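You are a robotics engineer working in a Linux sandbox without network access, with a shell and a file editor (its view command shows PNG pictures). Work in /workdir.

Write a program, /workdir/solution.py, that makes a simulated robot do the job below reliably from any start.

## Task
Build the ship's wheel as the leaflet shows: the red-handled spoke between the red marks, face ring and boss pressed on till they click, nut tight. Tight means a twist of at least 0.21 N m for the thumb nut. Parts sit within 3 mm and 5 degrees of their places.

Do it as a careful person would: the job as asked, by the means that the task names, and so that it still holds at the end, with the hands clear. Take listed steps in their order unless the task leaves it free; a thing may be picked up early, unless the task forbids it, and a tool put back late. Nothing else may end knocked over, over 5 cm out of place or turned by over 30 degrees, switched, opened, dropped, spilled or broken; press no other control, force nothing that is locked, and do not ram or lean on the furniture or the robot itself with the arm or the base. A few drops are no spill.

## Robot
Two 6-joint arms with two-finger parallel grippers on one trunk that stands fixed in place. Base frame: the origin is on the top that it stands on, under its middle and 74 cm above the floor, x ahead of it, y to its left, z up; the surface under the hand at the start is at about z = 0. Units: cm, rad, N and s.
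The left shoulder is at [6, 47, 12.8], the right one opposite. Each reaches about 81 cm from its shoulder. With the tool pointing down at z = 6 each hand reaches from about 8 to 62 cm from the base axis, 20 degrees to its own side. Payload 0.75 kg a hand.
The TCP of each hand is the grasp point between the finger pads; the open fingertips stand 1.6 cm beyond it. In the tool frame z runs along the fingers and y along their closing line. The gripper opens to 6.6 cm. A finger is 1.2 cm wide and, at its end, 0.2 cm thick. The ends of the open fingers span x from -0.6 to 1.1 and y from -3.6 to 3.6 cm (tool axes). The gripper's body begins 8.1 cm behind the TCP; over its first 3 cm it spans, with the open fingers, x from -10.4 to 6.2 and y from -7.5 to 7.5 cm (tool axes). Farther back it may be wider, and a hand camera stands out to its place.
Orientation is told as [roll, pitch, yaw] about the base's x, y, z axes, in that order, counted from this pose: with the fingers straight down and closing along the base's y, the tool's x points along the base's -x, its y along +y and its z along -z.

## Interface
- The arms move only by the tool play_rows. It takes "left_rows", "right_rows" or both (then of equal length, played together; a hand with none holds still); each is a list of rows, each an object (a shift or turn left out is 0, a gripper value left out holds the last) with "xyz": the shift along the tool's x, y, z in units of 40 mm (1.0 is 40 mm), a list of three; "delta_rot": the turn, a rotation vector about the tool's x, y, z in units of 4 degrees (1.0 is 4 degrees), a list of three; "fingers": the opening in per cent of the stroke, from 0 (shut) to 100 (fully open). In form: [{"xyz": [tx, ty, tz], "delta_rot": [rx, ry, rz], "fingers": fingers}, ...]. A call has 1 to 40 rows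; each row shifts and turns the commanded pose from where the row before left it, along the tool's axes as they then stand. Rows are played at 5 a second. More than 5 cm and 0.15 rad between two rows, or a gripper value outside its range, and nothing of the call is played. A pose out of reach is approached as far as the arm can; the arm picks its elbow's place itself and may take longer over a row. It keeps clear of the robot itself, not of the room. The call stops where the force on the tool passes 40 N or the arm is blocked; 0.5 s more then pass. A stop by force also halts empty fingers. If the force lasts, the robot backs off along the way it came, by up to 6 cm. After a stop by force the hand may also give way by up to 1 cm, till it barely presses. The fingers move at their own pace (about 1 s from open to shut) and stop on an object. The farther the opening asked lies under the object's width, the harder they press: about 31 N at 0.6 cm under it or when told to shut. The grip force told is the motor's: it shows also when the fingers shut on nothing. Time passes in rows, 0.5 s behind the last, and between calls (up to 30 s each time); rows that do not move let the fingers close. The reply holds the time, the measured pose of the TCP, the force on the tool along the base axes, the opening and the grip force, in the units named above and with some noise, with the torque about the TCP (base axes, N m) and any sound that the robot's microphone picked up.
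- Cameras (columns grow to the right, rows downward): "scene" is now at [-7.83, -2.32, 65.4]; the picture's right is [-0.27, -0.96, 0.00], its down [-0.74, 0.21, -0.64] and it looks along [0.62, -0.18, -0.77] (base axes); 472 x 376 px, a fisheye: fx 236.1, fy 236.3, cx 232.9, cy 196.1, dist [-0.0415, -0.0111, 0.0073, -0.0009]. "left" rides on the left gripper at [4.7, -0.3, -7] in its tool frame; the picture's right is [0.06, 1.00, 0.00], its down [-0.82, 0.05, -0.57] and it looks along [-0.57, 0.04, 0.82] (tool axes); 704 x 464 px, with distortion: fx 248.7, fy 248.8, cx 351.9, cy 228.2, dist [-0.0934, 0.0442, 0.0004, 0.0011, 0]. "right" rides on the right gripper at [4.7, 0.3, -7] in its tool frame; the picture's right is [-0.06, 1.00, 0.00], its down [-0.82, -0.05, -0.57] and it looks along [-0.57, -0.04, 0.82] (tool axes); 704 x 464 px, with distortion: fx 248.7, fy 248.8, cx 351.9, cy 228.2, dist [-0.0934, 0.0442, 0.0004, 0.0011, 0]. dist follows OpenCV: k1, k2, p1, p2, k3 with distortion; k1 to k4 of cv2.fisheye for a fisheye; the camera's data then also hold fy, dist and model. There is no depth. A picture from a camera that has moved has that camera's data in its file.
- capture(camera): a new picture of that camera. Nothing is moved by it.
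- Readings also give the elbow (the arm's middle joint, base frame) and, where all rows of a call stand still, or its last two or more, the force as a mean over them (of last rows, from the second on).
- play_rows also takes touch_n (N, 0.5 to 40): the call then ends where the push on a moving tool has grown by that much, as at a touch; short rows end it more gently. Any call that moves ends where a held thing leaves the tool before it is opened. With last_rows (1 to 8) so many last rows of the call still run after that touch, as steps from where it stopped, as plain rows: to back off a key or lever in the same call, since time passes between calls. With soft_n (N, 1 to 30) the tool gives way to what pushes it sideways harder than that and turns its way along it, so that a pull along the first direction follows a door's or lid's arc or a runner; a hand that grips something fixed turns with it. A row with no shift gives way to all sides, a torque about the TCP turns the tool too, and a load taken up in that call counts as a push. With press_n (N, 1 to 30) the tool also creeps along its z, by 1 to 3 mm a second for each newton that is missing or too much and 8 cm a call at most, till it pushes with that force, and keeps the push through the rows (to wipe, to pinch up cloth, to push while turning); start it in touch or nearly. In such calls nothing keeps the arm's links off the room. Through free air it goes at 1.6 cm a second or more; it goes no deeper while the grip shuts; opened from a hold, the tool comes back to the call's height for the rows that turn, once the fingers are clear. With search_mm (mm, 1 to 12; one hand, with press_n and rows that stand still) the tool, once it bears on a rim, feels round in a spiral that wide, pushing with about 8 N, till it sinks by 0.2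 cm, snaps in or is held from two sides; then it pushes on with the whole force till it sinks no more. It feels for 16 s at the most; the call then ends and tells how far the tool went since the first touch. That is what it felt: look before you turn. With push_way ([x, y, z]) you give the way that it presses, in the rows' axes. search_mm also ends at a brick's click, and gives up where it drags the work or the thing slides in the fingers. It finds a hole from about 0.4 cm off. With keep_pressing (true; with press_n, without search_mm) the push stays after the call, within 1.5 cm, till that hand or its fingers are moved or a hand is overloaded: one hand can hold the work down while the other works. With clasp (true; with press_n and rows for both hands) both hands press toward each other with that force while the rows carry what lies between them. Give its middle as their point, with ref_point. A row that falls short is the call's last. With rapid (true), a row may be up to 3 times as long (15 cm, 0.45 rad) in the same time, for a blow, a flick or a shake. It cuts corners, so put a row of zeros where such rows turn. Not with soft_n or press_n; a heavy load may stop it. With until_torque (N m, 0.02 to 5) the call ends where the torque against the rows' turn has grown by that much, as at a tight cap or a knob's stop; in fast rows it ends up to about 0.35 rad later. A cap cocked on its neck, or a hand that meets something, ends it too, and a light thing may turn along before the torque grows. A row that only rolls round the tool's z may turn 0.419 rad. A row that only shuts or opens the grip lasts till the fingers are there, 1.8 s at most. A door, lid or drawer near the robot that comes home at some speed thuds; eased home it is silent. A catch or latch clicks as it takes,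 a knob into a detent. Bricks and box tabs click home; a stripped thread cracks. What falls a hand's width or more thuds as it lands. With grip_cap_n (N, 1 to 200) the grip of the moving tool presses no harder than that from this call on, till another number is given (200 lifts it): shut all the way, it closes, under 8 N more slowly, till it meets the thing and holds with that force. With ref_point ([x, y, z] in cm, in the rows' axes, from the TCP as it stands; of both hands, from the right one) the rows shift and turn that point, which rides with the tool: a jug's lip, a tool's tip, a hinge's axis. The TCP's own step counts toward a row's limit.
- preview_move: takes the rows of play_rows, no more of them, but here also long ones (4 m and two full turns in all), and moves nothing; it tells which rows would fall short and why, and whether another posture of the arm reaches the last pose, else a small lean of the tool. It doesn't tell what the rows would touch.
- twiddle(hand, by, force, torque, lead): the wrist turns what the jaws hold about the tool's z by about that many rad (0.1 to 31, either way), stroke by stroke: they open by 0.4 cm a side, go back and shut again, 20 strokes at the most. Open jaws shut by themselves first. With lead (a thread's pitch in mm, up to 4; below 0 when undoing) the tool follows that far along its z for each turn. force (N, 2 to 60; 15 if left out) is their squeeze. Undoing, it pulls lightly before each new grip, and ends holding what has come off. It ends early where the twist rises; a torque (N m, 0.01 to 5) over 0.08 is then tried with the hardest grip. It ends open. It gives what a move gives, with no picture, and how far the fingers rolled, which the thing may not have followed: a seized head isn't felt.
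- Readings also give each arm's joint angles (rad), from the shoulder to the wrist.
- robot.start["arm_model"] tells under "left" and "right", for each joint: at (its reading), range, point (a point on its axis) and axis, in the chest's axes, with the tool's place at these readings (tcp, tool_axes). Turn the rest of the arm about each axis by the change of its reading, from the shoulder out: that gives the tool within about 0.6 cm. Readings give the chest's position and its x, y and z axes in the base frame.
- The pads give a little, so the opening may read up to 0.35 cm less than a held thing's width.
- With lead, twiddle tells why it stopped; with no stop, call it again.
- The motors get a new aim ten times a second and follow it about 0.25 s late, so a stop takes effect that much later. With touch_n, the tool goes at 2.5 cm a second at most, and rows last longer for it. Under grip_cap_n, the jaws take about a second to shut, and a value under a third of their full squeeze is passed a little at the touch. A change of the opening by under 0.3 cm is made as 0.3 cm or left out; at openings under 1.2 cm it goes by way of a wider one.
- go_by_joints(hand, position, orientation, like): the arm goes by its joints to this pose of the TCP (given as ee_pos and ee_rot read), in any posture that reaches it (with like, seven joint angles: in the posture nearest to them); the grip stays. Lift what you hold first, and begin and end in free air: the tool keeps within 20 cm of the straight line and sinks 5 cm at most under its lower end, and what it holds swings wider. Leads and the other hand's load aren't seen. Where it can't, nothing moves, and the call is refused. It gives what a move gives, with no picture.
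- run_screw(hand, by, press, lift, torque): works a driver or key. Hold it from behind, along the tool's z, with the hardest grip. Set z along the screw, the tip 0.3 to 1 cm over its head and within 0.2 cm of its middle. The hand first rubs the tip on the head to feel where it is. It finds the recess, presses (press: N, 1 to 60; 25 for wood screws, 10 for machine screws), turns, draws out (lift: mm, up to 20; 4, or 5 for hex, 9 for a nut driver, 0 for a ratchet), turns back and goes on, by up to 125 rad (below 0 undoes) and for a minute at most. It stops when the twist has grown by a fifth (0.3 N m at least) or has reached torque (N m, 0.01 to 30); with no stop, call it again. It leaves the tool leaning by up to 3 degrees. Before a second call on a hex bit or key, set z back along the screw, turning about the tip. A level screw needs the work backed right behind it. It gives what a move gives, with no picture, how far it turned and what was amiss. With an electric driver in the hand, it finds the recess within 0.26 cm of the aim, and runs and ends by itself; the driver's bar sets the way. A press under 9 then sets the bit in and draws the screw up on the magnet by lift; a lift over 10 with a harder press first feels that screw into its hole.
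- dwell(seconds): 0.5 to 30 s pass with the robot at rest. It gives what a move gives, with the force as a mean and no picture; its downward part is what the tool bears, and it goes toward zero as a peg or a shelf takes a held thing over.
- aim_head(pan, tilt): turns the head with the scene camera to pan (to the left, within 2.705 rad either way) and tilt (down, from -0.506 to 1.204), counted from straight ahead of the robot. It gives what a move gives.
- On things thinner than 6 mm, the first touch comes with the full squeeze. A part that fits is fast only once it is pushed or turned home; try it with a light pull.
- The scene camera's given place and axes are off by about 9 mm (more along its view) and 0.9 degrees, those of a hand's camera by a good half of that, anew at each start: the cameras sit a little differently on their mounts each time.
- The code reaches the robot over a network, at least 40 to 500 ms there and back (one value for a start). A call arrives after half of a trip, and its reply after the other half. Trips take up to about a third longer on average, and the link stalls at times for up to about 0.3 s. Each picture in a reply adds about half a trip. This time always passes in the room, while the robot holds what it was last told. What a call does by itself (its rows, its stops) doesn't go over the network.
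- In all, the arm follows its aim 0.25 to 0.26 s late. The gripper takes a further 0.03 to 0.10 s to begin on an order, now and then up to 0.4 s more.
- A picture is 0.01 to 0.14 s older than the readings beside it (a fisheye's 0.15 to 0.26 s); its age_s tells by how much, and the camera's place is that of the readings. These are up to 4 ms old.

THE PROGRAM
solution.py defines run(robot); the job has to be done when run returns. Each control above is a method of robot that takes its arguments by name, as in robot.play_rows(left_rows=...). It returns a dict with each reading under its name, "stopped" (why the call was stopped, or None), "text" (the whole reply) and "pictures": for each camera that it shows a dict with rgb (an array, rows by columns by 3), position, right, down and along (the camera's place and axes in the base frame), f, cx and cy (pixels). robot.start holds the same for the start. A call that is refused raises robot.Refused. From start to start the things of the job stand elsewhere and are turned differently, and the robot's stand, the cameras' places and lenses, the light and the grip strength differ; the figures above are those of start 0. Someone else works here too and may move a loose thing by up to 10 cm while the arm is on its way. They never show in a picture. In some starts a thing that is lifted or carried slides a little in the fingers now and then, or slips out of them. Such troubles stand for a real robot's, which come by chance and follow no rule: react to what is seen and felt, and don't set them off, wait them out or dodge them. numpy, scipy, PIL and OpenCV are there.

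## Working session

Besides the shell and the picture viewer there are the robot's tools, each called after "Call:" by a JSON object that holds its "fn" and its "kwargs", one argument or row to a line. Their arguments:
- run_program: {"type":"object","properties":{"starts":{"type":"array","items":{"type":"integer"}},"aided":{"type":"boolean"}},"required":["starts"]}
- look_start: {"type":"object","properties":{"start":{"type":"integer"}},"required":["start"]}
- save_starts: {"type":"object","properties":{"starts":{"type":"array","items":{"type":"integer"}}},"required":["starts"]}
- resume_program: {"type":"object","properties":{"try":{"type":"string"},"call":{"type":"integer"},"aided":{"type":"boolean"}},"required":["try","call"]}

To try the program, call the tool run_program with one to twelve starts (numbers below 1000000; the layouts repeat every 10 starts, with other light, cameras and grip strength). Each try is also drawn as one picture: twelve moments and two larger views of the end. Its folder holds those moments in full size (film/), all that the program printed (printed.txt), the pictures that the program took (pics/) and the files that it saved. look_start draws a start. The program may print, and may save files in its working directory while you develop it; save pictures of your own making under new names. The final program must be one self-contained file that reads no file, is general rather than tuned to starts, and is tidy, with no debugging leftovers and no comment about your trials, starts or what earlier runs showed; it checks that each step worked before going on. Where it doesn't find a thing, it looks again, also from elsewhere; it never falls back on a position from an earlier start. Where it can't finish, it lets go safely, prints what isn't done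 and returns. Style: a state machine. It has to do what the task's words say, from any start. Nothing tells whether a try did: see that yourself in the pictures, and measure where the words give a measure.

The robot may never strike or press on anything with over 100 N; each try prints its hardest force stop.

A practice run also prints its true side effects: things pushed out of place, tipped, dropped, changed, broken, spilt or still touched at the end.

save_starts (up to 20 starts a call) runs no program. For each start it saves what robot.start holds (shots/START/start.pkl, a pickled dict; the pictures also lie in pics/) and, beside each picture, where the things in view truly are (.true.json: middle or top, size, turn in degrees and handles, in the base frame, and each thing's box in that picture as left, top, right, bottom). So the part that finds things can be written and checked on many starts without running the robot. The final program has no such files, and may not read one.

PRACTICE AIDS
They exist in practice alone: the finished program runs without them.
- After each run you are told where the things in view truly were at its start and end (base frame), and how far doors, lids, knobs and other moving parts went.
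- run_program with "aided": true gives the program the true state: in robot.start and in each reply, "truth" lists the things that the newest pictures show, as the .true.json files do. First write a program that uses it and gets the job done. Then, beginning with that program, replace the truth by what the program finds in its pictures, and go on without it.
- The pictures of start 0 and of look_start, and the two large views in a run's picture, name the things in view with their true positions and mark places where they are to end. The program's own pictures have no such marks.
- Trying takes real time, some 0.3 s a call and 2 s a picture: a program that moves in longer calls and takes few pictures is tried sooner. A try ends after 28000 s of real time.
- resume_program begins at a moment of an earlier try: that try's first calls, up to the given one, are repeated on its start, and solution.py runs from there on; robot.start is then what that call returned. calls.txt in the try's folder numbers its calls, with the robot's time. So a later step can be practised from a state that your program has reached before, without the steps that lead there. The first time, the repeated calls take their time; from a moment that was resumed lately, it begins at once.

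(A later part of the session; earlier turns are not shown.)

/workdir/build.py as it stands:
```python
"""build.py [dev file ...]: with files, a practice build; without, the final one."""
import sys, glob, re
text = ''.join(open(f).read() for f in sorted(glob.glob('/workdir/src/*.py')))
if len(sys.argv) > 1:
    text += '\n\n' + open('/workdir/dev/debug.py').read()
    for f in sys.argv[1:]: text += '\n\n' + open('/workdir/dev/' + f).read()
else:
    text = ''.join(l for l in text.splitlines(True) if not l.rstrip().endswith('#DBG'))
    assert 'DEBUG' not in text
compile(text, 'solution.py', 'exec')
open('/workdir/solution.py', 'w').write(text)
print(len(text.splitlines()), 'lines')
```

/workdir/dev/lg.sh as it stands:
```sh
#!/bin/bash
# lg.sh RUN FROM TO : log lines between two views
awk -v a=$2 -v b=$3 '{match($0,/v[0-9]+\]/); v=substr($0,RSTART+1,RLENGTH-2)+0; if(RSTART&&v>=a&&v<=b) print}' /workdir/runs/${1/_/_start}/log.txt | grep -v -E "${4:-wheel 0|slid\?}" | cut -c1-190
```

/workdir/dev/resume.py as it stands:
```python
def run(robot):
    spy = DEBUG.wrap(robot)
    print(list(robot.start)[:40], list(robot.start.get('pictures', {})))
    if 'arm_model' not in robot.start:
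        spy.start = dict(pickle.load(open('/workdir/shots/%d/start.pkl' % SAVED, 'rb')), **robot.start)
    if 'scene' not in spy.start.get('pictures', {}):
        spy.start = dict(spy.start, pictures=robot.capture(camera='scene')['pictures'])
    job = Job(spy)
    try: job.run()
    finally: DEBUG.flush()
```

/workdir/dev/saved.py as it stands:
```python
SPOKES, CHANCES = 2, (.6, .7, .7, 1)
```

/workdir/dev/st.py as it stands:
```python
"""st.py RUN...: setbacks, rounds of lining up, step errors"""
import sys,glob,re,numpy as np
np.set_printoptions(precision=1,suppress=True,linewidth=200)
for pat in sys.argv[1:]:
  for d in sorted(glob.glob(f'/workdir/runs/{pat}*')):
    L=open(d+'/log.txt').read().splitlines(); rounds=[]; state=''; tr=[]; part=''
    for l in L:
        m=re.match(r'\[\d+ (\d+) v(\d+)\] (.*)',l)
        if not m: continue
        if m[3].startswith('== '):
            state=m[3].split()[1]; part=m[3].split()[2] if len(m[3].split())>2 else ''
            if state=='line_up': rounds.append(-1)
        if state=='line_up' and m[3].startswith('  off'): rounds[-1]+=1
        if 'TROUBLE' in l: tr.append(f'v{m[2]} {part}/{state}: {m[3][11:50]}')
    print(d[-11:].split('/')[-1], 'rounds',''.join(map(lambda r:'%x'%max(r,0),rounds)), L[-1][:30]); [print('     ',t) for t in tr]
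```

Call:
{"fn": "run_program", "kwargs": {
  "starts": [100,101],
  "aided": true
}}

```text
start 100: the program ran to its end; ended at 1323 s after 899 calls; force stops 0; side effects: none; picture: runs/036_start100/film.png
truly, at the start (base frame, cm): wheel back middle [21.1, -0.9, 3.1], turned 152.0 degrees; red handled spoke middle [30.1, 30.9, 2.3], turned -87.0 degrees; spoke middle [30.3, 27.1, 2.3], turned -87.0 degrees; spoke middle [30.5, 23.3, 2.3], turned -87.0 degrees; spoke middle [29.2, 49.8, 2.3], turned -87.0 degrees; spoke middle [29.4, 46.0, 2.3], turned -87.0 degrees; spoke middle [29.5, 42.3, 2.3], turned -87.0 degrees; spoke middle [29.7, 38.5, 2.3], turned -87.0 degrees; spoke middle [29.9, 34.7, 2.3], turned -87.0 degrees; hub plate middle [28.6, -31.7, 1.4], turned -88.0 degrees; face ring middle [27.1, -30.9, 2.2], turned 16.0 degrees; thumb nut middle [33.8, -47.0, 1.4], turned -88.0 degrees; red boss middle [24.9, -49.0, 1.8], turned 179.0 degrees; wheel parts board middle [28.8, -35.7, 0.8], turned -88.0 degrees; leaflet middle [55.0, -2.3, 13.3], turned -91.0 degrees; wheel parts board middle [29.3, 36.6, 1.3], turned -87.0 degrees
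truly, at the end (base frame, cm): wheel back middle [21.1, -1.0, 3.1], turned 152.0 degrees; red handled spoke middle [17.3, -7.8, 2.6], turned 151.0 degrees; spoke middle [14.2, 2.8, 2.6], turned 61.0 degrees; spoke middle [13.5, -3.2, 2.6], turned 106.0 degrees; spoke middle [28.6, 1.3, 2.6], turned -74.0 degrees; spoke middle [23.3, -8.5, 2.6], turned -163.0 degrees; spoke middle [28.0, -4.7, 2.6], turned -118.0 degrees; spoke middle [24.8, 5.9, 2.6], turned -28.0 degrees; spoke middle [18.9, 6.6, 2.6], turned 17.0 degrees; hub plate middle [21.1, -1.0, 3.9], turned -85.0 degrees; face ring middle [21.1, -1.0, 4.0], turned -28.0 degrees; thumb nut middle [21.1, -1.0, 4.8], turned -98.0 degrees; red boss middle [21.1, -1.0, 6.3], turned -179.0 degrees; wheel parts board middle [28.8, -35.7, 0.8], turned -88.0 degrees; wheel parts board middle [29.3, 36.4, 1.3], turned -87.0 degrees; leaflet middle [55.0, -2.3, 13.3], turned -91.0 degrees
truly, parts that move: left small pail handle turns from 0 (shut) to 266 (open) degrees: -0 at the start, -0 to -0 on the way, -0 at the end
The wheel is built.

start 101: the program ran to its end; ended at 1265 s after 942 calls; force stops 0; side effects: none; picture: runs/036_start101/film.png
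truly, at the start (base frame, cm): wheel back middle [24.8, 1.0, 3.1], turned 76.0 degrees; red handled spoke middle [37.0, 30.9, 2.3], turned -91.0 degrees; spoke middle [37.0, 27.1, 2.3], turned -91.0 degrees; spoke middle [36.9, 23.3, 2.3], turned -91.0 degrees; spoke middle [37.4, 49.9, 2.3], turned -91.0 degrees; spoke middle [37.3, 46.1, 2.3], turned -91.0 degrees; spoke middle [37.3, 42.3, 2.3], turned -91.0 degrees; spoke middle [37.2, 38.5, 2.3], turned -91.0 degrees; spoke middle [37.1, 34.7, 2.3], turned -91.0 degrees; hub plate middle [31.7, -29.7, 1.4], turned -92.0 degrees; face ring middle [31.7, -29.7, 2.2], turned -92.0 degrees; thumb nut middle [35.6, -46.4, 1.4], turned 76.0 degrees; red boss middle [28.2, -45.6, 1.8], turned -32.0 degrees; leaflet middle [58.9, -8.4, 13.3], turned -86.0 degrees; wheel parts board middle [31.6, -33.7, 0.8], turned -92.0 degrees; wheel parts board middle [36.6, 36.7, 1.3], turned -91.0 degrees
truly, at the end (base frame, cm): wheel back middle [24.7, 0.7, 3.1], turned 77.0 degrees; red handled spoke middle [17.0, 2.6, 2.6], turned 76.0 degrees; spoke middle [31.4, 4.8, 2.6], turned -59.0 degrees; spoke middle [20.6, 7.4, 2.6], turned 31.0 degrees; spoke middle [26.5, 8.3, 2.6], turned -13.0 degrees; spoke middle [22.8, -6.9, 2.6], turned 167.0 degrees; spoke middle [17.9, -3.4, 2.6], turned 121.0 degrees; spoke middle [28.7, -6.0, 2.6], turned -148.0 degrees; spoke middle [32.3, -1.1, 2.6], turned -103.0 degrees; hub plate middle [24.6, 0.6, 3.9], turned -73.0 degrees; face ring middle [24.7, 0.7, 4.0], turned -104.0 degrees; thumb nut middle [24.7, 0.7, 4.8], turned 63.0 degrees; red boss middle [24.7, 0.7, 6.3], turned -14.0 degrees; wheel parts board middle [31.6, -33.7, 0.8], turned -92.0 degrees; wheel parts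 board middle [36.6, 36.7, 1.3], turned -91.0 degrees; leaflet middle [58.9, -8.4, 13.3], turned -86.0 degrees
truly, parts that move: left small pail handle turns from 0 (shut) to 266 (open) degrees: -0 at the start, -0 to -0 on the way, -0 at the end
Setback with the hub plate: a move was stopped: stopped (right hand): the held thing left the tool; the commanded pose is now the measured one.
The wheel is built.
```

```bash
cd /workdir; export OMP_NUM_THREADS=1 OPENBLAS_NUM_THREADS=1; python3 dev/st.py 036; grep -h CROWDED runs/036*/log.txt | cut -c1-170; echo "SAVED = 0" > dev/saved.py; python3 build.py saved.py resume.py
```

```text
36_start100 rounds 112111114213 [892 1312 v121] == finish boss
36_start101 rounds 211113212322 [935 1255 v124] == finish boss
      v88 hub/carry: a move was stopped: stopped (right hand
[249 372 v36] CROWDED left 0.7 8 9 [27. 50. 11.] [-0.14  -0.423  2.397  0.001  1.164 -0.075]
1861 lines
```

Call:
{"fn": "resume_program", "kwargs": {
  "try": "031_start100",
  "call": 10,
  "aided": true
}}

```text
start 100: the program ran to its end; ended at 1392 s after 950 calls; force stops 0; side effects: none; picture: runs/037_start100/film.png
truly, at the start (base frame, cm): wheel back middle [21.1, -0.9, 3.1], turned 152.0 degrees; red handled spoke middle [30.1, 30.9, 2.3], turned -87.0 degrees; spoke middle [30.3, 27.1, 2.3], turned -87.0 degrees; spoke middle [30.5, 23.3, 2.3], turned -87.0 degrees; spoke middle [29.2, 49.8, 2.3], turned -87.0 degrees; spoke middle [29.4, 46.0, 2.3], turned -87.0 degrees; spoke middle [29.5, 42.3, 2.3], turned -87.0 degrees; spoke middle [29.7, 38.5, 2.3], turned -87.0 degrees; spoke middle [29.9, 34.7, 2.3], turned -87.0 degrees; hub plate middle [28.6, -31.7, 1.4], turned -88.0 degrees; face ring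 middle [27.1, -30.9, 2.2], turned 16.0 degrees; thumb nut middle [33.8, -47.0, 1.4], turned -88.0 degrees; red boss middle [24.9, -49.0, 1.8], turned 179.0 degrees; wheel parts board middle [28.8, -35.7, 0.8], turned -88.0 degrees; leaflet middle [55.0, -2.3, 13.3], turned -91.0 degrees; wheel parts board middle [29.3, 36.6, 1.3], turned -87.0 degrees
truly, at the end (base frame, cm): wheel back middle [20.1, -0.6, 3.1], turned 149.0 degrees; red handled spoke middle [16.1, -7.3, 2.6], turned 150.0 degrees; spoke middle [12.4, -2.5, 2.6], turned 104.0 degrees; spoke middle [18.2, 7.1, 2.6], turned 14.0 degrees; spoke middle [24.1, 6.1, 2.6], turned -31.0 degrees; spoke middle [22.0, -8.2, 2.6], turned -166.0 degrees; spoke middle [27.7, 1.4, 2.6], turned -76.0 degrees; spoke middle [26.9, -4.5, 2.6], turned -121.0 degrees; spoke middle [13.4, 3.4, 2.6], turned 59.0 degrees; hub plate middle [20.1, -0.7, 3.9], turned -87.0 degrees; face ring middle [20.1, -0.6, 4.0], turned -31.0 degrees; thumb nut middle [20.1, -0.6, 4.8], turned -103.0 degrees; red boss middle [20.1, -0.6, 6.3], turned 179.0 degrees; wheel parts board middle [28.8, -35.7, 0.8], turned -88.0 degrees; wheel parts board middle [29.3, 36.4, 1.3], turned -87.0 degrees; leaflet middle [55.0, -2.3, 13.3], turned -91.0 degrees
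['stopped', 'text', 'time', 'left_ee_pos', 'left_ee_rot', 'left_ft_force', 'left_moment', 'left_opening', 'left_grip_force', 'left_joint angles', 'left_elbow', 'right_ee_pos', 'right_ee_rot', 'right_ft_force', 'right_moment', 'right_opening', 'right_grip_force', 'right_joint angles', 'right_elbow', 'chest position', 'chest axes', 'head pan, tilt', 'taken', 'truth', 'pictures', 'arm_model'] ['right']
Setback with the red-handled spoke: the sightings of the wheel don't agree.
The wheel is built.
```

```bash
cd /workdir; dev/lg.sh 037_100 0 20 "calibration|slid"; grep -n "" runs/037_start100/mycalls.txt | sed -n 68,100p | cut -c1-170
```

```text
[0 14 v0] == find_wheel red-handled spoke 12 right
[0 14 v0] == calibrate red-handled spoke 12 right
[9 28 v3] sighting right 0.878 [21.246 -0.61  -0.001]
[14 36 v4] sighting right 0.905 [21.284 -0.488 -0.02 ]
[19 43 v5] !! TROUBLE the sightings of the wheel don't agree
[20 43 v5]    truth [([24.2, -7.6, 3.1], 147.0, 0), ([30.1, 30.9, 2.3], -87.0, 90)]
[20 43 v5] == recover red-handled spoke 12 right
[23 49 v5] == find_wheel red-handled spoke 12 right
[32 63 v5] == calibrate red-handled spoke 12 right
[41 77 v8] sighting right 0.913 [24.422 -7.27  -0.001]
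[46 85 v9] sighting right 0.911 [24.413 -7.068  0.022]
[51 93 v10] sighting right 0.912 [24.42  -7.05  -0.002]
[59 109 v11] sighting right 0.877 [24.476 -7.054  0.076]
[67 120 v12] sighting right 0.886 [24.419 -7.042 -0.007]
[67 120 v12] == make_room red-handled spoke 12 right
[73 131 v13] wheel 0.874 483 [-0.5  1.   1.  -0.   0.  -0.1] T[24.2, -7.6, 3.1] 147/0
[90 152 v13] == survey red-handled spoke 12 right
[100 165 v14] wheel 0.665 662 [ 1.   7.5 -0.8 -0.1 -0.2  0.3] T[20.1, -0.3, 3.1] 150/0
[100 165 v14] == make_room red-handled spoke 12 right
[100 165 v14] == calibrate red-handled spoke 12 right
[109 181 v16] CROWDED left 2.4 0 12 [26. 33. 20.] [ 0.612 -0.385  2.045 -0.005  1.475  0.613]
[113 186 v17] sighting left 0.861 [19.993 -0.678 -0.001]
[118 194 v18] sighting left 0.881 [19.858 -0.413 -0.002]
[124 203 v19] sighting left 0.901 [19.869 -0.373  0.016]
[132 216 v20] sighting left 0.872 [19.972 -0.366  0.075]
68:69 124.6 go_by_joints {'hand': 'right'} [24.49, -9.04, 12.94] F [-0.9, -2.9, -1.8] M [0.09, -0.09, -0.02] 3.55 0.1 
69:70 129.0 play_rows {'right_rows': 17} [24.9, -8.31, 11.51] F [-3.1, -7.6, -1.4] M [0.08, 0.01, -0.04] 3.55 0.1 
70:71 130.1 go_by_joints {'hand': 'right'} [24.91, -8.32, 11.38] F [0.6, 0.7, 2.6] M [-0.12, 0.16, -0.05] 3.55 0.1 
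71:72 131.2 go_by_joints {'hand': 'right'} [24.8, -8.22, 9.88] F [0.8, -1.3, 2.1] M [-0.1, 0.0, 0.01] 3.55 0.0 
72:73 131.2 capture {'camera': 'right'} 
73:74 133.0 go_by_joints {'hand': 'right'} [24.77, -8.23, 9.7] F [0.5, 1.8, 3.3] M [-0.19, 0.01, 0.0] 3.55 0.1 
74:75 134.1 go_by_joints {'hand': 'right'} [24.78, -8.23, 8.9] F [0.2, 0.3, 2.6] M [-0.17, 0.03, 0.0] 3.55 0.0 
75:76 135.2 go_by_joints {'hand': 'right'} [24.83, -8.21, 7.96] F [-0.1, 1.5, 2.3] M [-0.16, 0.02, -0.04] 3.55 0.0 
76:77 136.4 go_by_joints {'hand': 'right'} [24.83, -8.23, 6.94] F [0.0, 1.5, 3.5] M [-0.16, 0.06, 0.0] 3.55 0.0 
77:78 137.5 go_by_joints {'hand': 'right'} [24.86, -8.16, 5.99] F [0.7, 0.5, 2.6] M [-0.17, 0.07, 0.0] 3.55 0.0 
78:79 139.2 play_rows {'right_rows': 2} [24.8, -8.24, 5.77] F [0.6, 1.7, 7.6] M [-0.22, 0.13, 0.0] 0.7 32.9 
79:80 140.3 go_by_joints {'hand': 'right'} [24.8, -8.24, 5.77] F [-1.9, -9.0, 0.5] M [0.29, -0.04, 0.02] 0.7 32.9 
80:81 141.4 go_by_joints {'hand': 'right'} [24.79, -7.82, 5.76] F [0.3, -11.3, -0.9] M [0.35, 0.01, 0.06] 0.7 32.7 
81:82 142.8 go_by_joints {'hand': 'right'} [24.28, -6.8, 5.74] F [0.2, -13.6, 1.9] M [0.26, -0.02, 0.02] 0.7 33.3 
82:83 143.9 go_by_joints {'hand': 'right'} [23.7, -5.79, 5.75] F [-0.7, -14.3, 3.8] M [0.14, -0.02, 0.03] 0.7 33.0 
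83:84 145.1 go_by_joints {'hand': 'right'} [23.15, -4.88, 5.72] F [0.6, -14.3, 0.3] M [0.27, -0.03, 0.01] 0.7 33.7 
84:85 146.2 go_by_joints {'hand': 'right'} [22.61, -3.87, 5.69] F [1.1, -13.5, 1.4] M [0.24, -0.07, 0.05] 0.7 33.0 
85:86 147.3 go_by_joints {'hand': 'right'} [22.07, -2.92, 5.7] F [1.7, -13.9, 1.7] M [-0.07, 0.1, 0.03] 0.7 32.8 
86:87 148.4 go_by_joints {'hand': 'right'} [21.44, -1.92, 5.69] F [0.7, -14.4, 0.2] M [0.24, -0.02, 0.01] 0.7 33.4 
87:88 149.6 go_by_joints {'hand': 'right'} [20.91, -0.94, 5.67] F [1.5, -14.7, 0.3] M [0.23, 0.03, 0.0] 0.7 32.6 
88:89 150.8 go_by_joints {'hand': 'right'} [20.9, -0.93, 5.66] F [0.7, 2.5, -0.9] M [-0.06, -0.02, 0.02] 0.7 32.7 
89:90 152.5 play_rows {'right_rows': 2} [20.91, -0.93, 5.67] F [0.7, 2.0, -0.2] M [-0.07, -0.02, 0.0] 3.51 0.0 
90:91 154.1 play_rows {'right_rows': 2} [20.91, -0.92, 5.68] F [0.4, 2.0, -0.9] M [-0.06, -0.03, 0.01] 6.59 0.0 
91:92 155.3 go_by_joints {'hand': 'right'} [20.91, -0.91, 5.72] F [-0.3, 1.9, -2.9] M [0.13, 0.0, 0.01] 6.59 0.1 
92:93 156.4 go_by_joints {'hand': 'right'} [20.93, -0.89, 8.49] F [0.1, 0.5, -4.0] M [0.22, -0.01, 0.0] 6.59 0.1 
93:94 157.7 go_by_joints {'hand': 'right'} [20.94, -0.86, 11.25] F [0.1, 0.7, -4.6] M [0.15, -0.03, 0.0] 6.59 0.1 
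94:95 158.9 go_by_joints {'hand': 'right'} [21.01, -0.88, 13.92] F [0.0, 0.3, -3.1] M [0.18, 0.0, 0.02] 6.59 0.1 
95:96 160.1 go_by_joints {'hand': 'right'} [21.03, -0.9, 14.0] F [1.2, 3.0, 1.0] M [-0.17, 0.0, 0.02] 6.59 0.0 
96:97 162.8 play_rows {'right_rows': 9} [20.46, -1.06, 17.7] F [-5.1, -10.6, -3.4] M [0.13, -0.12, -0.03] 6.59 0.1 
97:98 163.9 go_by_joints {'hand': 'right'} [20.49, -1.04, 17.63] F [-4.6, -9.5, -3.2] M [0.08, -0.03, -0.02] 6.59 0.1 
98:99 165.0 go_by_joints {'hand': 'right'} [20.55, -0.97, 17.14] F [-1.9, -3.4, 0.7] M [-0.2, 0.01, 0.0] 6.59 0.0 
99:100 165.0 capture {'camera': 'right'} 
100:101 167.1 go_by_joints {'hand': 'right'} [20.56, -0.96, 17.05] F [1.0, 3.3, 0.3] M [-0.12, -0.01, 0.03] 6.59 0.1 
```

```bash
cd /workdir; echo "SPOKES, CHANCES = 0, (1, .6, .6, .8)" > dev/saved.py; python3 build.py saved.py drops.py
```

```text
1875 lines
```

Call:
{"fn": "run_program", "kwargs": {
  "starts": [50,51,52,53,54,55,56,57],
  "aided": true
}}

```text
start 50: the program ran to its end; ended at 1094 s after 993 calls; force stops 0; side effects: none; picture: runs/038_start50/film.png
truly, at the start (base frame, cm): wheel back middle [21.1, -0.9, 3.1], turned 152.0 degrees; red handled spoke middle [30.1, 30.9, 2.3], turned -87.0 degrees; spoke middle [30.3, 27.1, 2.3], turned -87.0 degrees; spoke middle [30.5, 23.3, 2.3], turned -87.0 degrees; spoke middle [29.2, 49.8, 2.3], turned -87.0 degrees; spoke middle [29.4, 46.1, 2.3], turned -87.0 degrees; spoke middle [29.5, 42.3, 2.3], turned -87.0 degrees; spoke middle [29.7, 38.5, 2.3], turned -87.0 degrees; spoke middle [29.9, 34.7, 2.3], turned -87.0 degrees; hub plate middle [28.6, -31.7, 1.4], turned -88.0 degrees; face ring middle [27.1, -30.9, 2.2], turned 16.0 degrees; thumb nut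 middle [33.8, -47.0, 1.4], turned -88.0 degrees; red boss middle [24.9, -49.0, 1.8], turned 179.0 degrees; wheel parts board middle [28.8, -35.7, 0.8], turned -88.0 degrees; leaflet middle [55.0, -2.3, 13.3], turned -91.0 degrees; wheel parts board middle [29.3, 36.6, 1.3], turned -87.0 degrees
truly, at the end (base frame, cm): wheel back middle [21.1, -1.0, 3.1], turned 152.0 degrees; red handled spoke middle [17.4, -7.8, 2.6], turned 151.0 degrees; spoke middle [13.6, -3.3, 2.6], turned 107.0 degrees; spoke middle [14.2, 2.7, 2.6], turned 61.0 degrees; spoke middle [28.7, 1.3, 2.6], turned -74.0 degrees; spoke middle [23.4, -8.6, 2.6], turned -163.0 degrees; spoke middle [28.0, -4.7, 2.6], turned -119.0 degrees; spoke middle [24.8, 5.9, 2.6], turned -29.0 degrees; spoke middle [18.9, 6.6, 2.6], turned 17.0 degrees; hub plate middle [21.1, -1.0, 3.9], turned -84.0 degrees; face ring middle [21.1, -1.0, 4.0], turned -28.0 degrees; red boss middle [21.1, -1.0, 6.3], turned -179.0 degrees; wheel parts board middle [28.8, -35.7, 0.8], turned -88.0 degrees; wheel parts board middle [29.3, 36.5, 1.3], turned -87.0 degrees; leaflet middle [55.0, -2.3, 13.3], turned -91.0 degrees
truly, parts that move: left small pail handle turns from 0 (shut) to 266 (open) degrees: -0 at the start, -0 to -0 on the way, -0 at the end
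Setback with the spoke: it is not where it was.
DROP face ring 0.11 [ 32.1 -34.7  10.8]
Setback with the face ring: dropped.
DROP thumb nut 0.45 [ 28.9 -26.3  11. ]
Setback with the thumb nut: dropped.
The wheel is built.

start 51: the program ran to its end; ended at 1726 s after 1179 calls; force stops 0; side effects: none; picture: runs/038_start51/film.png
truly, at the start (base frame, cm): wheel back middle [24.8, 1.0, 3.1], turned 76.0 degrees; red handled spoke middle [37.0, 30.9, 2.3], turned -91.0 degrees; spoke middle [37.0, 27.1, 2.3], turned -91.0 degrees; spoke middle [36.9, 23.3, 2.3], turned -91.0 degrees; spoke middle [37.4, 49.9, 2.3], turned -91.0 degrees; spoke middle [37.3, 46.1, 2.3], turned -91.0 degrees; spoke middle [37.3, 42.3, 2.3], turned -91.0 degrees; spoke middle [37.2, 38.5, 2.3], turned -91.0 degrees; spoke middle [37.1, 34.7, 2.3], turned -91.0 degrees; hub plate middle [31.7, -29.7, 1.4], turned -92.0 degrees; face ring middle [31.7, -29.7, 2.2], turned -92.0 degrees; thumb nut middle [35.6, -46.4, 1.4], turned 76.0 degrees; red boss middle [28.2, -45.6, 1.8], turned -32.0 degrees; leaflet middle [58.9, -8.4, 13.3], turned -86.0 degrees; wheel parts board middle [31.6, -33.7, 0.8], turned -92.0 degrees; wheel parts board middle [36.6, 36.7, 1.3], turned -91.0 degrees
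truly, at the end (base frame, cm): wheel back middle [23.9, 3.1, 3.1], turned 88.0 degrees; red handled spoke middle [16.0, 3.4, 2.6], turned 88.0 degrees; spoke middle [31.8, 2.9, 2.6], turned -92.0 degrees; spoke middle [18.6, 8.9, 2.6], turned 43.0 degrees; spoke middle [24.2, 10.9, 2.6], turned -2.0 degrees; spoke middle [23.6, -4.7, 2.6], turned 178.0 degrees; spoke middle [18.2, -2.2, 2.6], turned 133.0 degrees; spoke middle [29.3, -2.6, 2.6], turned -137.0 degrees; spoke middle [29.6, 8.5, 2.6], turned -47.0 degrees; hub plate middle [23.9, 3.1, 3.9], turned -93.0 degrees; face ring middle [23.9, 3.1, 4.0], turned -2.0 degrees; thumb nut middle [23.9, 3.1, 4.8], turned 90.0 degrees; red boss middle [23.9, 3.1, 6.3], turned -33.0 degrees; wheel parts board middle [31.6, -33.7, 0.8], turned -92.0 degrees; wheel parts board middle [36.6, 36.7, 1.3], turned -91.0 degrees; leaflet middle [58.9, -8.4, 13.3], turned -86.0 degrees
truly, parts that move: left small pail handle turns from 0 (shut) to 266 (open) degrees: -0 at the start, -0 to -0 on the way, -0 at the end
Setback with the red-handled spoke: the sightings of the wheel don't agree.
DROP face ring 1.0 [27.6 -4.6  9.4]
Setback with the face ring: dropped.
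Setback with the face ring: the wheel is not where it was.
DROP boss 0.0 [ 29.6 -45.1   8.8]
Setback with the boss: dropped.
The wheel is built.

start 52: the program ran to its end; ended at 1241 s after 1095 calls; force stops 0; side effects: none; picture: runs/038_start52/film.png
truly, at the start (base frame, cm): wheel back middle [29.7, 1.7, 3.1], turned -31.0 degrees; red handled spoke middle [35.9, 30.9, 2.3], turned -93.0 degrees; spoke middle [35.7, 27.1, 2.3], turned -93.0 degrees; spoke middle [35.5, 23.3, 2.3], turned -93.0 degrees; spoke middle [36.9, 49.9, 2.3], turned -93.0 degrees; spoke middle [36.7, 46.1, 2.3], turned -93.0 degrees; spoke middle [36.5, 42.3, 2.3], turned -93.0 degrees; spoke middle [36.3, 38.5, 2.3], turned -93.0 degrees; spoke middle [36.1, 34.7, 2.3], turned -93.0 degrees; hub plate middle [29.5, -29.3, 1.4], turned -76.0 degrees; face ring middle [29.5, -29.3, 2.2], turned -76.0 degrees; thumb nut middle [37.7, -43.3, 1.4], turned -76.0 degrees; red boss middle [29.0, -45.5, 1.8], turned -76.0 degrees; wheel parts board middle [30.5, -33.2, 0.8], turned -76.0 degrees; leaflet middle [60.4, 3.5, 13.3], turned -91.0 degrees; wheel parts board middle [35.6, 36.7, 1.3], turned -93.0 degrees
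truly, at the end (base frame, cm): wheel back middle [29.3, 0.3, 3.1], turned -25.0 degrees; red handled spoke middle [32.6, 7.5, 2.6], turned -25.0 degrees; spoke middle [36.7, 3.1, 2.6], turned -70.0 degrees; spoke middle [36.5, -3.0, 2.6], turned -115.0 degrees; spoke middle [25.9, -6.8, 2.6], turned 155.0 degrees; spoke middle [26.6, 7.7, 2.6], turned 20.0 degrees; spoke middle [22.2, 3.6, 2.6], turned 65.0 degrees; spoke middle [21.9, -2.4, 2.6], turned 111.0 degrees; spoke middle [32.0, -7.0, 2.6], turned -160.0 degrees; hub plate middle [29.2, 0.3, 3.9], turned -72.0 degrees; face ring middle [29.3, 0.3, 4.0], turned -114.0 degrees; thumb nut middle [29.3, 0.3, 4.8], turned -91.0 degrees; red boss middle [29.3, 0.3, 6.3], turned -67.0 degrees; wheel parts board middle [30.5, -33.2, 0.8], turned -76.0 degrees; wheel parts board middle [35.7, 36.6, 1.3], turned -93.0 degrees
Setback with the red-handled spoke: the sightings of the wheel don't agree.
DROP face ring 0.17 [ 34.6 -33.3  10.9]
Setback with the face ring: dropped.
DROP hub plate 0.0 [ 30.  -29.1   9.5]
Setback with the hub plate: dropped.
DROP boss 0.35 [ 29.6 -30.7  11.6]
Setback with the boss: dropped.
The wheel is built.

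start 53: the program ran to its end; ended at 1608 s after 1188 calls; force stops 0; side effects: none; picture: runs/038_start53/film.png
truly, at the start (base frame, cm): wheel back middle [24.2, 0.2, 3.1], turned 138.0 degrees; red handled spoke middle [34.7, 27.6, 2.3], turned -81.0 degrees; spoke middle [35.2, 23.8, 2.3], turned -81.0 degrees; spoke middle [35.8, 20.0, 2.3], turned -81.0 degrees; spoke middle [31.8, 46.3, 2.3], turned -81.0 degrees; spoke middle [32.4, 42.6, 2.3], turned -81.0 degrees; spoke middle [33.0, 38.8, 2.3], turned -81.0 degrees; spoke middle [33.5, 35.1, 2.3], turned -81.0 degrees; spoke middle [34.1, 31.3, 2.3], turned -81.0 degrees; hub plate middle [20.1, -49.1, 1.4], turned 93.0 degrees; face ring middle [30.7, -27.6, 2.2], turned 91.0 degrees; thumb nut middle [35.2, -46.1, 1.4], turned -92.0 degrees; red boss middle [26.2, -45.8, 1.8], turned -92.0 degrees; wheel parts board middle [31.1, -34.5, 0.8], turned -92.0 degrees; leaflet middle [61.2, 8.3, 13.3], turned -91.0 degrees; wheel parts board middle [33.3, 33.2, 1.3], turned -81.0 degrees
truly, at the end (base frame, cm): wheel back middle [24.1, 0.0, 3.1], turned 138.0 degrees; red handled spoke middle [18.8, -5.9, 2.6], turned 138.0 degrees; spoke middle [18.3, 5.2, 2.6], turned 48.0 degrees; spoke middle [16.4, -0.5, 2.6], turned 94.0 degrees; spoke middle [30.0, -5.3, 2.6], turned -132.0 degrees; spoke middle [24.6, -8.0, 2.6], turned -176.0 degrees; spoke middle [31.9, 0.3, 2.6], turned -87.0 degrees; spoke middle [29.4, 5.9, 2.6], turned -42.0 degrees; spoke middle [23.7, 7.8, 2.6], turned 3.0 degrees; hub plate middle [24.0, -0.1, 3.9], turned 62.0 degrees; face ring middle [24.1, 0.0, 4.0], turned 48.0 degrees; red boss middle [24.1, 0.0, 6.3], turned 149.0 degrees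; wheel parts board middle [31.1, -34.5, 0.8], turned -92.0 degrees; wheel parts board middle [33.3, 33.1, 1.3], turned -81.0 degrees; leaflet middle [61.2, 8.3, 13.3], turned -91.0 degrees
truly, parts that move: left small pail handle turns from 0 (shut) to 266 (open) degrees: -0 at the start, -0 to -0 on the way, -0 at the end
Setback with the spoke: it can't be made out in the fingers.
DROP face ring 1.0 [21.8 -8.2  9.6]
Setback with the face ring: dropped.
DROP hub plate 0.6 [ 23.1 -20.3  10.9]
Setback with the hub plate: dropped.
Setback with the hub plate: something is in the way of the fingers.
DROP thumb nut 0.59 [ 29.3 -20.2  11. ]
Setback with the thumb nut: dropped.
DROP boss 1.0 [24.4 -0.5 12.3]
Setback with the boss: dropped.
The wheel is built.

start 54: the program ran to its end; ended at 1173 s after 986 calls; force stops 0; side effects: none; picture: runs/038_start54/film.png
truly, at the start (base frame, cm): wheel back middle [25.2, 8.2, 3.1], turned 86.0 degrees; red handled spoke middle [30.3, 31.1, 2.3], turned -90.0 degrees; spoke middle [30.3, 27.3, 2.3], turned -90.0 degrees; spoke middle [30.3, 23.5, 2.3], turned -90.0 degrees; spoke middle [30.4, 50.1, 2.3], turned -90.0 degrees; spoke middle [30.4, 46.3, 2.3], turned -90.0 degrees; spoke middle [30.4, 42.5, 2.3], turned -90.0 degrees; spoke middle [30.3, 38.7, 2.3], turned -90.0 degrees; spoke middle [30.3, 34.9, 2.3], turned -90.0 degrees; hub plate middle [32.1, -21.4, 1.4], turned -82.0 degrees; face ring middle [32.1, -21.4, 2.2], turned -82.0 degrees; thumb nut middle [39.6, -38.9, 1.4], turned 140.0 degrees; red boss middle [32.0, -38.7, 1.8], turned 98.0 degrees; wheel parts board middle [32.7, -25.3, 0.8], turned -82.0 degrees; wheel parts board middle [29.8, 36.9, 1.3], turned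 -90.0 degrees; leaflet middle [60.3, 5.8, 13.3], turned -93.0 degrees
truly, at the end (base frame, cm): wheel back middle [25.1, 8.1, 3.1], turned 86.0 degrees; red handled spoke middle [17.2, 8.8, 2.6], turned 86.0 degrees; spoke middle [20.0, 14.1, 2.6], turned 41.0 degrees; spoke middle [25.6, 16.0, 2.6], turned -4.0 degrees; spoke middle [19.1, 3.0, 2.6], turned 131.0 degrees; spoke middle [24.5, 0.2, 2.6], turned 176.0 degrees; spoke middle [30.2, 2.2, 2.6], turned -139.0 degrees; spoke middle [33.0, 7.6, 2.6], turned -94.0 degrees; spoke middle [31.0, 13.3, 2.6], turned -49.0 degrees; hub plate middle [25.0, 8.1, 3.9], turned -86.0 degrees; face ring middle [25.1, 8.1, 4.0], turned -94.0 degrees; thumb nut middle [25.1, 8.1, 4.8], turned 85.0 degrees; red boss middle [25.1, 8.1, 6.3], turned 126.0 degrees; wheel parts board middle [29.8, 36.9, 1.3], turned -90.0 degrees; wheel parts board middle [32.8, -25.3, 0.8], turned -81.0 degrees; leaflet middle [60.3, 5.8, 13.3], turned -93.0 degrees
DROP face ring 1.0 [27.7  0.5  9.5]
Setback with the face ring: dropped.
DROP thumb nut 0.66 [30.4 -8.  10.9]
Setback with the thumb nut: dropped.
Setback with the thumb nut: something is in the way of the fingers.
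The wheel is built.

start 55: the program ran to its end; ended at 1957 s after 1614 calls; force stops 0; side effects: none; picture: runs/038_start55/film.png
truly, at the start (base frame, cm): wheel back middle [29.9, -0.3, 3.1], turned 161.0 degrees; red handled spoke middle [35.7, 29.0, 2.3], turned -98.0 degrees; spoke middle [35.2, 25.3, 2.3], turned -98.0 degrees; spoke middle [34.7, 21.5, 2.3], turned -98.0 degrees; spoke middle [38.2, 47.9, 2.3], turned -98.0 degrees; spoke middle [37.7, 44.1, 2.3], turned -98.0 degrees; spoke middle [37.2, 40.3, 2.3], turned -98.0 degrees; spoke middle [36.7, 36.6, 2.3], turned -98.0 degrees; spoke middle [36.2, 32.8, 2.3], turned -98.0 degrees; hub plate middle [41.1, -17.8, 1.2], turned 7.0 degrees; face ring middle [28.1, -32.5, 2.2], turned -178.0 degrees; thumb nut middle [34.6, -45.0, 1.4], turned -86.0 degrees; red boss middle [25.6, -45.6, 1.8], turned -86.0 degrees; wheel parts board middle [29.4, -33.8, 0.8], turned -86.0 degrees; wheel parts board middle [35.9, 34.9, 1.3], turned -98.0 degrees; leaflet middle [61.0, 1.5, 13.3], turned -90.0 degrees
truly, at the end (base frame, cm): wheel back middle [29.9, -0.2, 3.1], turned 161.0 degrees; red handled spoke middle [27.2, -7.7, 2.6], turned 161.0 degrees; spoke middle [26.5, 7.0, 2.6], turned 25.0 degrees; spoke middle [22.4, 2.4, 2.6], turned 71.0 degrees; spoke middle [22.8, -3.6, 2.6], turned 115.0 degrees; spoke middle [33.2, -7.3, 2.6], turned -154.0 degrees; spoke middle [37.3, -2.8, 2.6], turned -109.0 degrees; spoke middle [37.0, 3.1, 2.6], turned -64.0 degrees; spoke middle [32.5, 7.3, 2.6], turned -20.0 degrees; hub plate middle [29.9, -0.3, 3.9], turned -47.0 degrees; face ring middle [29.9, -0.2, 4.0], turned -19.0 degrees; thumb nut middle [33.8,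 4.3, 2.6], turned -7.0 degrees; red boss middle [25.6, -45.6, 1.8], turned -86.0 degrees; wheel parts board middle [29.4, -33.8, 0.8], turned -86.0 degrees; wheel parts board middle [35.9, 34.8, 1.3], turned -98.0 degrees
Setback with the face ring: a move was stopped: stopped (right hand): the held thing left the tool; the commanded pose is now the measured one.
DROP face ring 0.42 [ 33.8 -21.2  10.9]
Setback with the face ring: dropped.
DROP hub plate 0.63 [34.5 -7.3 10.8]
Setback with the hub plate: dropped.
DROP thumb nut 1.0 [29.6 -0.  10.9]
Setback with the thumb nut: dropped.
Setback with the thumb nut: it is not where it was.
Setback with the thumb nut: it is not where it was.
Setback with the thumb nut: it is not where it was.
Setback with the thumb nut: it is not where it was.
Setback with the thumb nut: it is not where it was.
Setback with the thumb nut: it is not where it was.
Setback with the thumb nut: something is in the way of the fingers.
Setback with the thumb nut: it is not where it was.
Setback with the thumb nut: it is not where it was.
Setback with the thumb nut: something is in the way of the fingers.
Setback with the thumb nut: it is not where it was.
Not done: thumb nut, boss.

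start 56: the program ran to its end; ended at 1533 s after 1296 calls; force stops 0; side effects: none; picture: runs/038_start56/film.png
truly, at the start (base frame, cm): wheel back middle [34.9, 1.8, 3.1], turned 157.0 degrees; red handled spoke middle [32.9, 30.3, 2.3], turned -89.0 degrees; spoke middle [32.9, 26.5, 2.3], turned -89.0 degrees; spoke middle [33.0, 22.7, 2.3], turned -89.0 degrees; spoke middle [32.7, 49.3, 2.3], turned -89.0 degrees; spoke middle [32.7, 45.5, 2.3], turned -89.0 degrees; spoke middle [32.8, 41.7, 2.3], turned -89.0 degrees; spoke middle [32.8, 37.9, 2.3], turned -89.0 degrees; spoke middle [32.9, 34.1, 2.3], turned -89.0 degrees; hub plate middle [31.0, -31.2, 1.4], turned -94.0 degrees; face ring middle [29.9, -28.4, 2.2], turned 170.0 degrees; thumb nut middle [34.5, -46.9, 1.4], turned -94.0 degrees; red boss middle [25.5, -46.3, 1.8], turned -94.0 degrees; wheel parts board middle [32.3, 36.1, 1.3], turned -89.0 degrees; leaflet middle [59.5, -1.5, 13.3], turned -90.0 degrees; wheel parts board middle [30.8, -35.1, 0.8], turned -94.0 degrees
truly, at the end (base frame, cm): wheel back middle [34.7, 1.4, 3.1], turned 157.0 degrees; red handled spoke middle [31.6, -5.7, 2.6], turned 157.0 degrees; spoke middle [27.4, 4.7, 2.6], turned 67.0 degrees; spoke middle [27.4, -1.4, 2.6], turned 111.0 degrees; spoke middle [37.6, -5.8, 2.6], turned -158.0 degrees; spoke middle [42.0, -1.7, 2.6], turned -113.0 degrees; spoke middle [42.0, 4.3, 2.6], turned -68.0 degrees; spoke middle [37.8, 8.6, 2.6], turned -24.0 degrees; spoke middle [31.8, 8.8, 2.6], turned 22.0 degrees; hub plate middle [34.7, 1.4, 3.9], turned -89.0 degrees; face ring middle [34.7, 1.4, 4.0], turned 66.0 degrees; thumb nut middle [34.7, 1.4, 4.8], turned -94.0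 degrees; red boss middle [28.8, 2.1, 2.5], turned 99.0 degrees; wheel parts board middle [30.8, -35.1, 0.8], turned -94.0 degrees; wheel parts board middle [32.3, 36.0, 1.3], turned -89.0 degrees; leaflet middle [59.5, -1.5, 13.3], turned -90.0 degrees
Setback with the spoke: it isn't seen in its place.
DROP face ring 0.0 [ 31.5 -37.3  10.7]
Setback with the face ring: dropped.
Setback with the hub plate: it is not in the fingers.
DROP hub plate 0.0 [ 28.8 -39.6   8.4]
Setback with the hub plate: dropped.
DROP boss 1.0 [34.8  0.6 12.6]
Setback with the boss: dropped.
Setback with the boss: it is not where it was.
Setback with the boss: it is not where it was.
Setback with the boss: it is not where it was.
Setback with the boss: it is not where it was.
Setback with the boss: it is not where it was.
Setback with the boss: it is not where it was.
Setback with the boss: it is not where it was.
Setback with the boss: it is not where it was.
Setback with the boss: something is in the way of the fingers.
Setback with the boss: it is not where it was.
Setback with the boss: it is not where it was.
Not done: boss.

start 57: the program ran to its end; ended at 1635 s after 1367 calls; force stops 0; side effects: none; picture: runs/038_start57/film.png
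truly, at the start (base frame, cm): wheel back middle [26.4, 1.5, 3.1], turned -19.0 degrees; red handled spoke middle [27.7, 32.4, 2.3], turned -98.0 degrees; spoke middle [27.2, 28.6, 2.3], turned -98.0 degrees; spoke middle [26.6, 24.9, 2.3], turned -98.0 degrees; spoke middle [30.4, 51.2, 2.3], turned -98.0 degrees; spoke middle [29.9, 47.4, 2.3], turned -98.0 degrees; spoke middle [29.3, 43.7, 2.3], turned -98.0 degrees; spoke middle [28.8, 39.9, 2.3], turned -98.0 degrees; spoke middle [28.3, 36.1, 2.3], turned -98.0 degrees; hub plate middle [23.7, -44.7, 1.4], turned 66.0 degrees; face ring middle [34.3, -27.2, 2.2], turned -87.0 degrees; thumb nut middle [39.7, -42.4, 1.4], turned -87.0 degrees; red boss middle [32.1, -41.2, 1.8], turned -132.0 degrees; wheel parts board middle [34.6, -31.2, 0.8], turned -87.0 degrees; leaflet middle [60.1, 1.2, 13.3], turned -91.0 degrees; wheel parts board middle [28.0, 38.2, 1.3], turned -98.0 degrees
truly, at the end (base frame, cm): wheel back middle [26.6, 2.2, 3.1], turned -12.0 degrees; red handled spoke middle [28.3, 9.9, 2.6], turned -12.0 degrees; spoke middle [34.3, 0.6, 2.6], turned -102.0 degrees; spoke middle [33.1, 6.4, 2.6], turned -57.0 degrees; spoke middle [20.1, -2.0, 2.6], turned 122.0 degrees; spoke middle [22.3, 8.8, 2.6], turned 34.0 degrees; spoke middle [19.0, 3.8, 2.6], turned 78.0 degrees; spoke middle [24.9, -5.5, 2.6], turned 168.0 degrees; spoke middle [30.9, -4.5, 2.6], turned -148.0 degrees; hub plate middle [26.6, 2.2, 3.9], turned 64.0 degrees; face ring middle [26.6, 2.2, 4.0], turned -12.0 degrees; thumb nut middle [26.6, 2.2, 4.8], turned -107.0 degrees; red boss middle [26.6, 2.2, 6.3], turned -144.0 degrees; wheel parts board middle [28.0, 38.1, 1.3], turned -98.0 degrees; wheel parts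 board middle [34.7, -31.2, 0.8], turned -87.0 degrees
truly, parts that move: left small pail handle turns from 0 (shut) to 266 (open) degrees: -0 at the start, -0 to -0 on the way, -0 at the end
DROP face ring 0.0 [ 27.7 -31.    7.7]
Setback with the face ring: dropped.
Setback with the face ring: it can't be made out in the fingers.
Setback with the face ring: it can't be made out in the fingers.
Setback with the face ring: it can't be made out in the fingers.
Setback with the face ring: it has caught on something.
Setback with the face ring: it has caught on something.
Setback with the face ring: it has caught on something.
DROP hub plate 0.54 [ 26.2 -21.4  11. ]
Setback with the hub plate: dropped.
DROP thumb nut 1.0 [27.8  2.1 10.9]
Setback with the thumb nut: dropped.
DROP boss 0.79 [29.2 -9.5 12.2]
Setback with the boss: dropped.
The wheel is built.
```

```bash
cd /workdir; python3 dev/st.py 038 | grep -v "dropped" | awk '!/nut\/(approach|grip)|boss\/(approach|grip)/' | cut -c1-110; grep -h CROWDED runs/038*/log.txt | awk '$6>1.5' | cut -c1-150 | head -20; grep -H "astray" runs/038*/log.txt | cut -c1-150
```

```text
038_start50 rounds 322112111233 [986 1086 v128] == finish boss
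      v65 spoke/approach: it is not where it was
038_start51 rounds 231111111113 [1172 1715 v145] == finish bos
      v5 red-handled/calibrate: the sightings of the wheel don't agree
      v86 face/survey: the wheel is not where it was
038_start52 rounds 112212211113 [1088 1233 v133] == finish bos
      v5 red-handled/calibrate: the sightings of the wheel don't agree
038_start53 rounds 1110112213112 [1181 1597 v146] == finish bos
      v38 spoke/line_up: it can't be made out in the fingers
      v103 hub/grip: something is in the way of the fingers
038_start54 rounds 22111411221 [979 1163 v120] == finish boss
      v95 thumb/grip: something is in the way of the fingers
038_start55 rounds 1113111111 [1602 1943 v190] == give_up th
      v70 face/grip: a move was stopped: stopped (right hand
      v120 thumb/approach: it is not where it was
      v129 thumb/approach: it is not where it was
      v134 thumb/approach: it is not where it was
      v137 thumb/approach: it is not where it was
      v146 thumb/approach: it is not where it was
      v154 thumb/approach: it is not where it was
      v166 thumb/grip: something is in the way of the fingers
      v175 thumb/approach: it is not where it was
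      v177 thumb/approach: it is not where it was
      v186 thumb/grip: something is in the way of the fingers
      v190 thumb/approach: it is not where it was
038_start56 rounds 12112111121 [1283 1512 v152] == give_up bo
      v40 spoke/check: it isn't seen in its place
      v89 hub/grip: it is not in the fingers
038_start57 rounds 13111111000235121 [1360 1626 v181] == finish bos
      v77 face/line_up: it can't be made out in the fingers
      v79 face/line_up: it can't be made out in the fingers
      v81 face/line_up: it can't be made out in the fingers
      v100 face/lower: it has caught on something
      v112 face/lower: it has caught on something
      v128 face/lower: it has caught on something
runs/038_start51/log.txt:[644 924 v83] astray? [   0.3    0.4    1.3    0.4    0.4 -179.8] T[0.0, 0.0, 4.1] -92/0
runs/038_start51/log.txt:[649 936 v84] astray? [  -0.9   -0.5   -8.1    1.2    1.8 -179.9] T[0.0, 0.0, 4.1] -92/0
runs/038_start51/log.txt:[654 949 v85] astray? [   0.    -1.    -8.     1.9    1.2 -179.1] T[0.0, 0.0, 4.1] -92/0
runs/038_start51/log.txt:[659 964 v86] astray? [  -0.6    0.    -7.9    0.1    0.2 -180. ] T[0.0, 0.0, 4.1] -92/0
runs/038_start51/log.txt:[675 992 v87] astray? [   0.    18.4    1.6    0.5    0.1 -179.8] T[0.0, 0.0, 4.1] -92/0
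runs/038_start53/log.txt:[597 783 v78] astray? [ 2.7 -0.7 10.1  0.  -0.1 90.1] T[-0.1, -0.2, 4.9] 49/0
runs/038_start53/log.txt:[602 793 v79] astray? [ 2.7 -0.7 10.4  0.3 -0.4 90.1] T[-0.1, -0.2, 4.9] 49/0
runs/038_start54/log.txt:[579 648 v78] astray? [  -0.4   -0.2    2.1    0.3    0.1 -179.8] T[0.0, 0.0, 4.1] -94/0
runs/038_start55/log.txt:[628 697 v79] astray? [186.3 -51.4  -7.1   1.8   5.6  69.5] T[-4.0, -19.0, 3.0] 141/6
```

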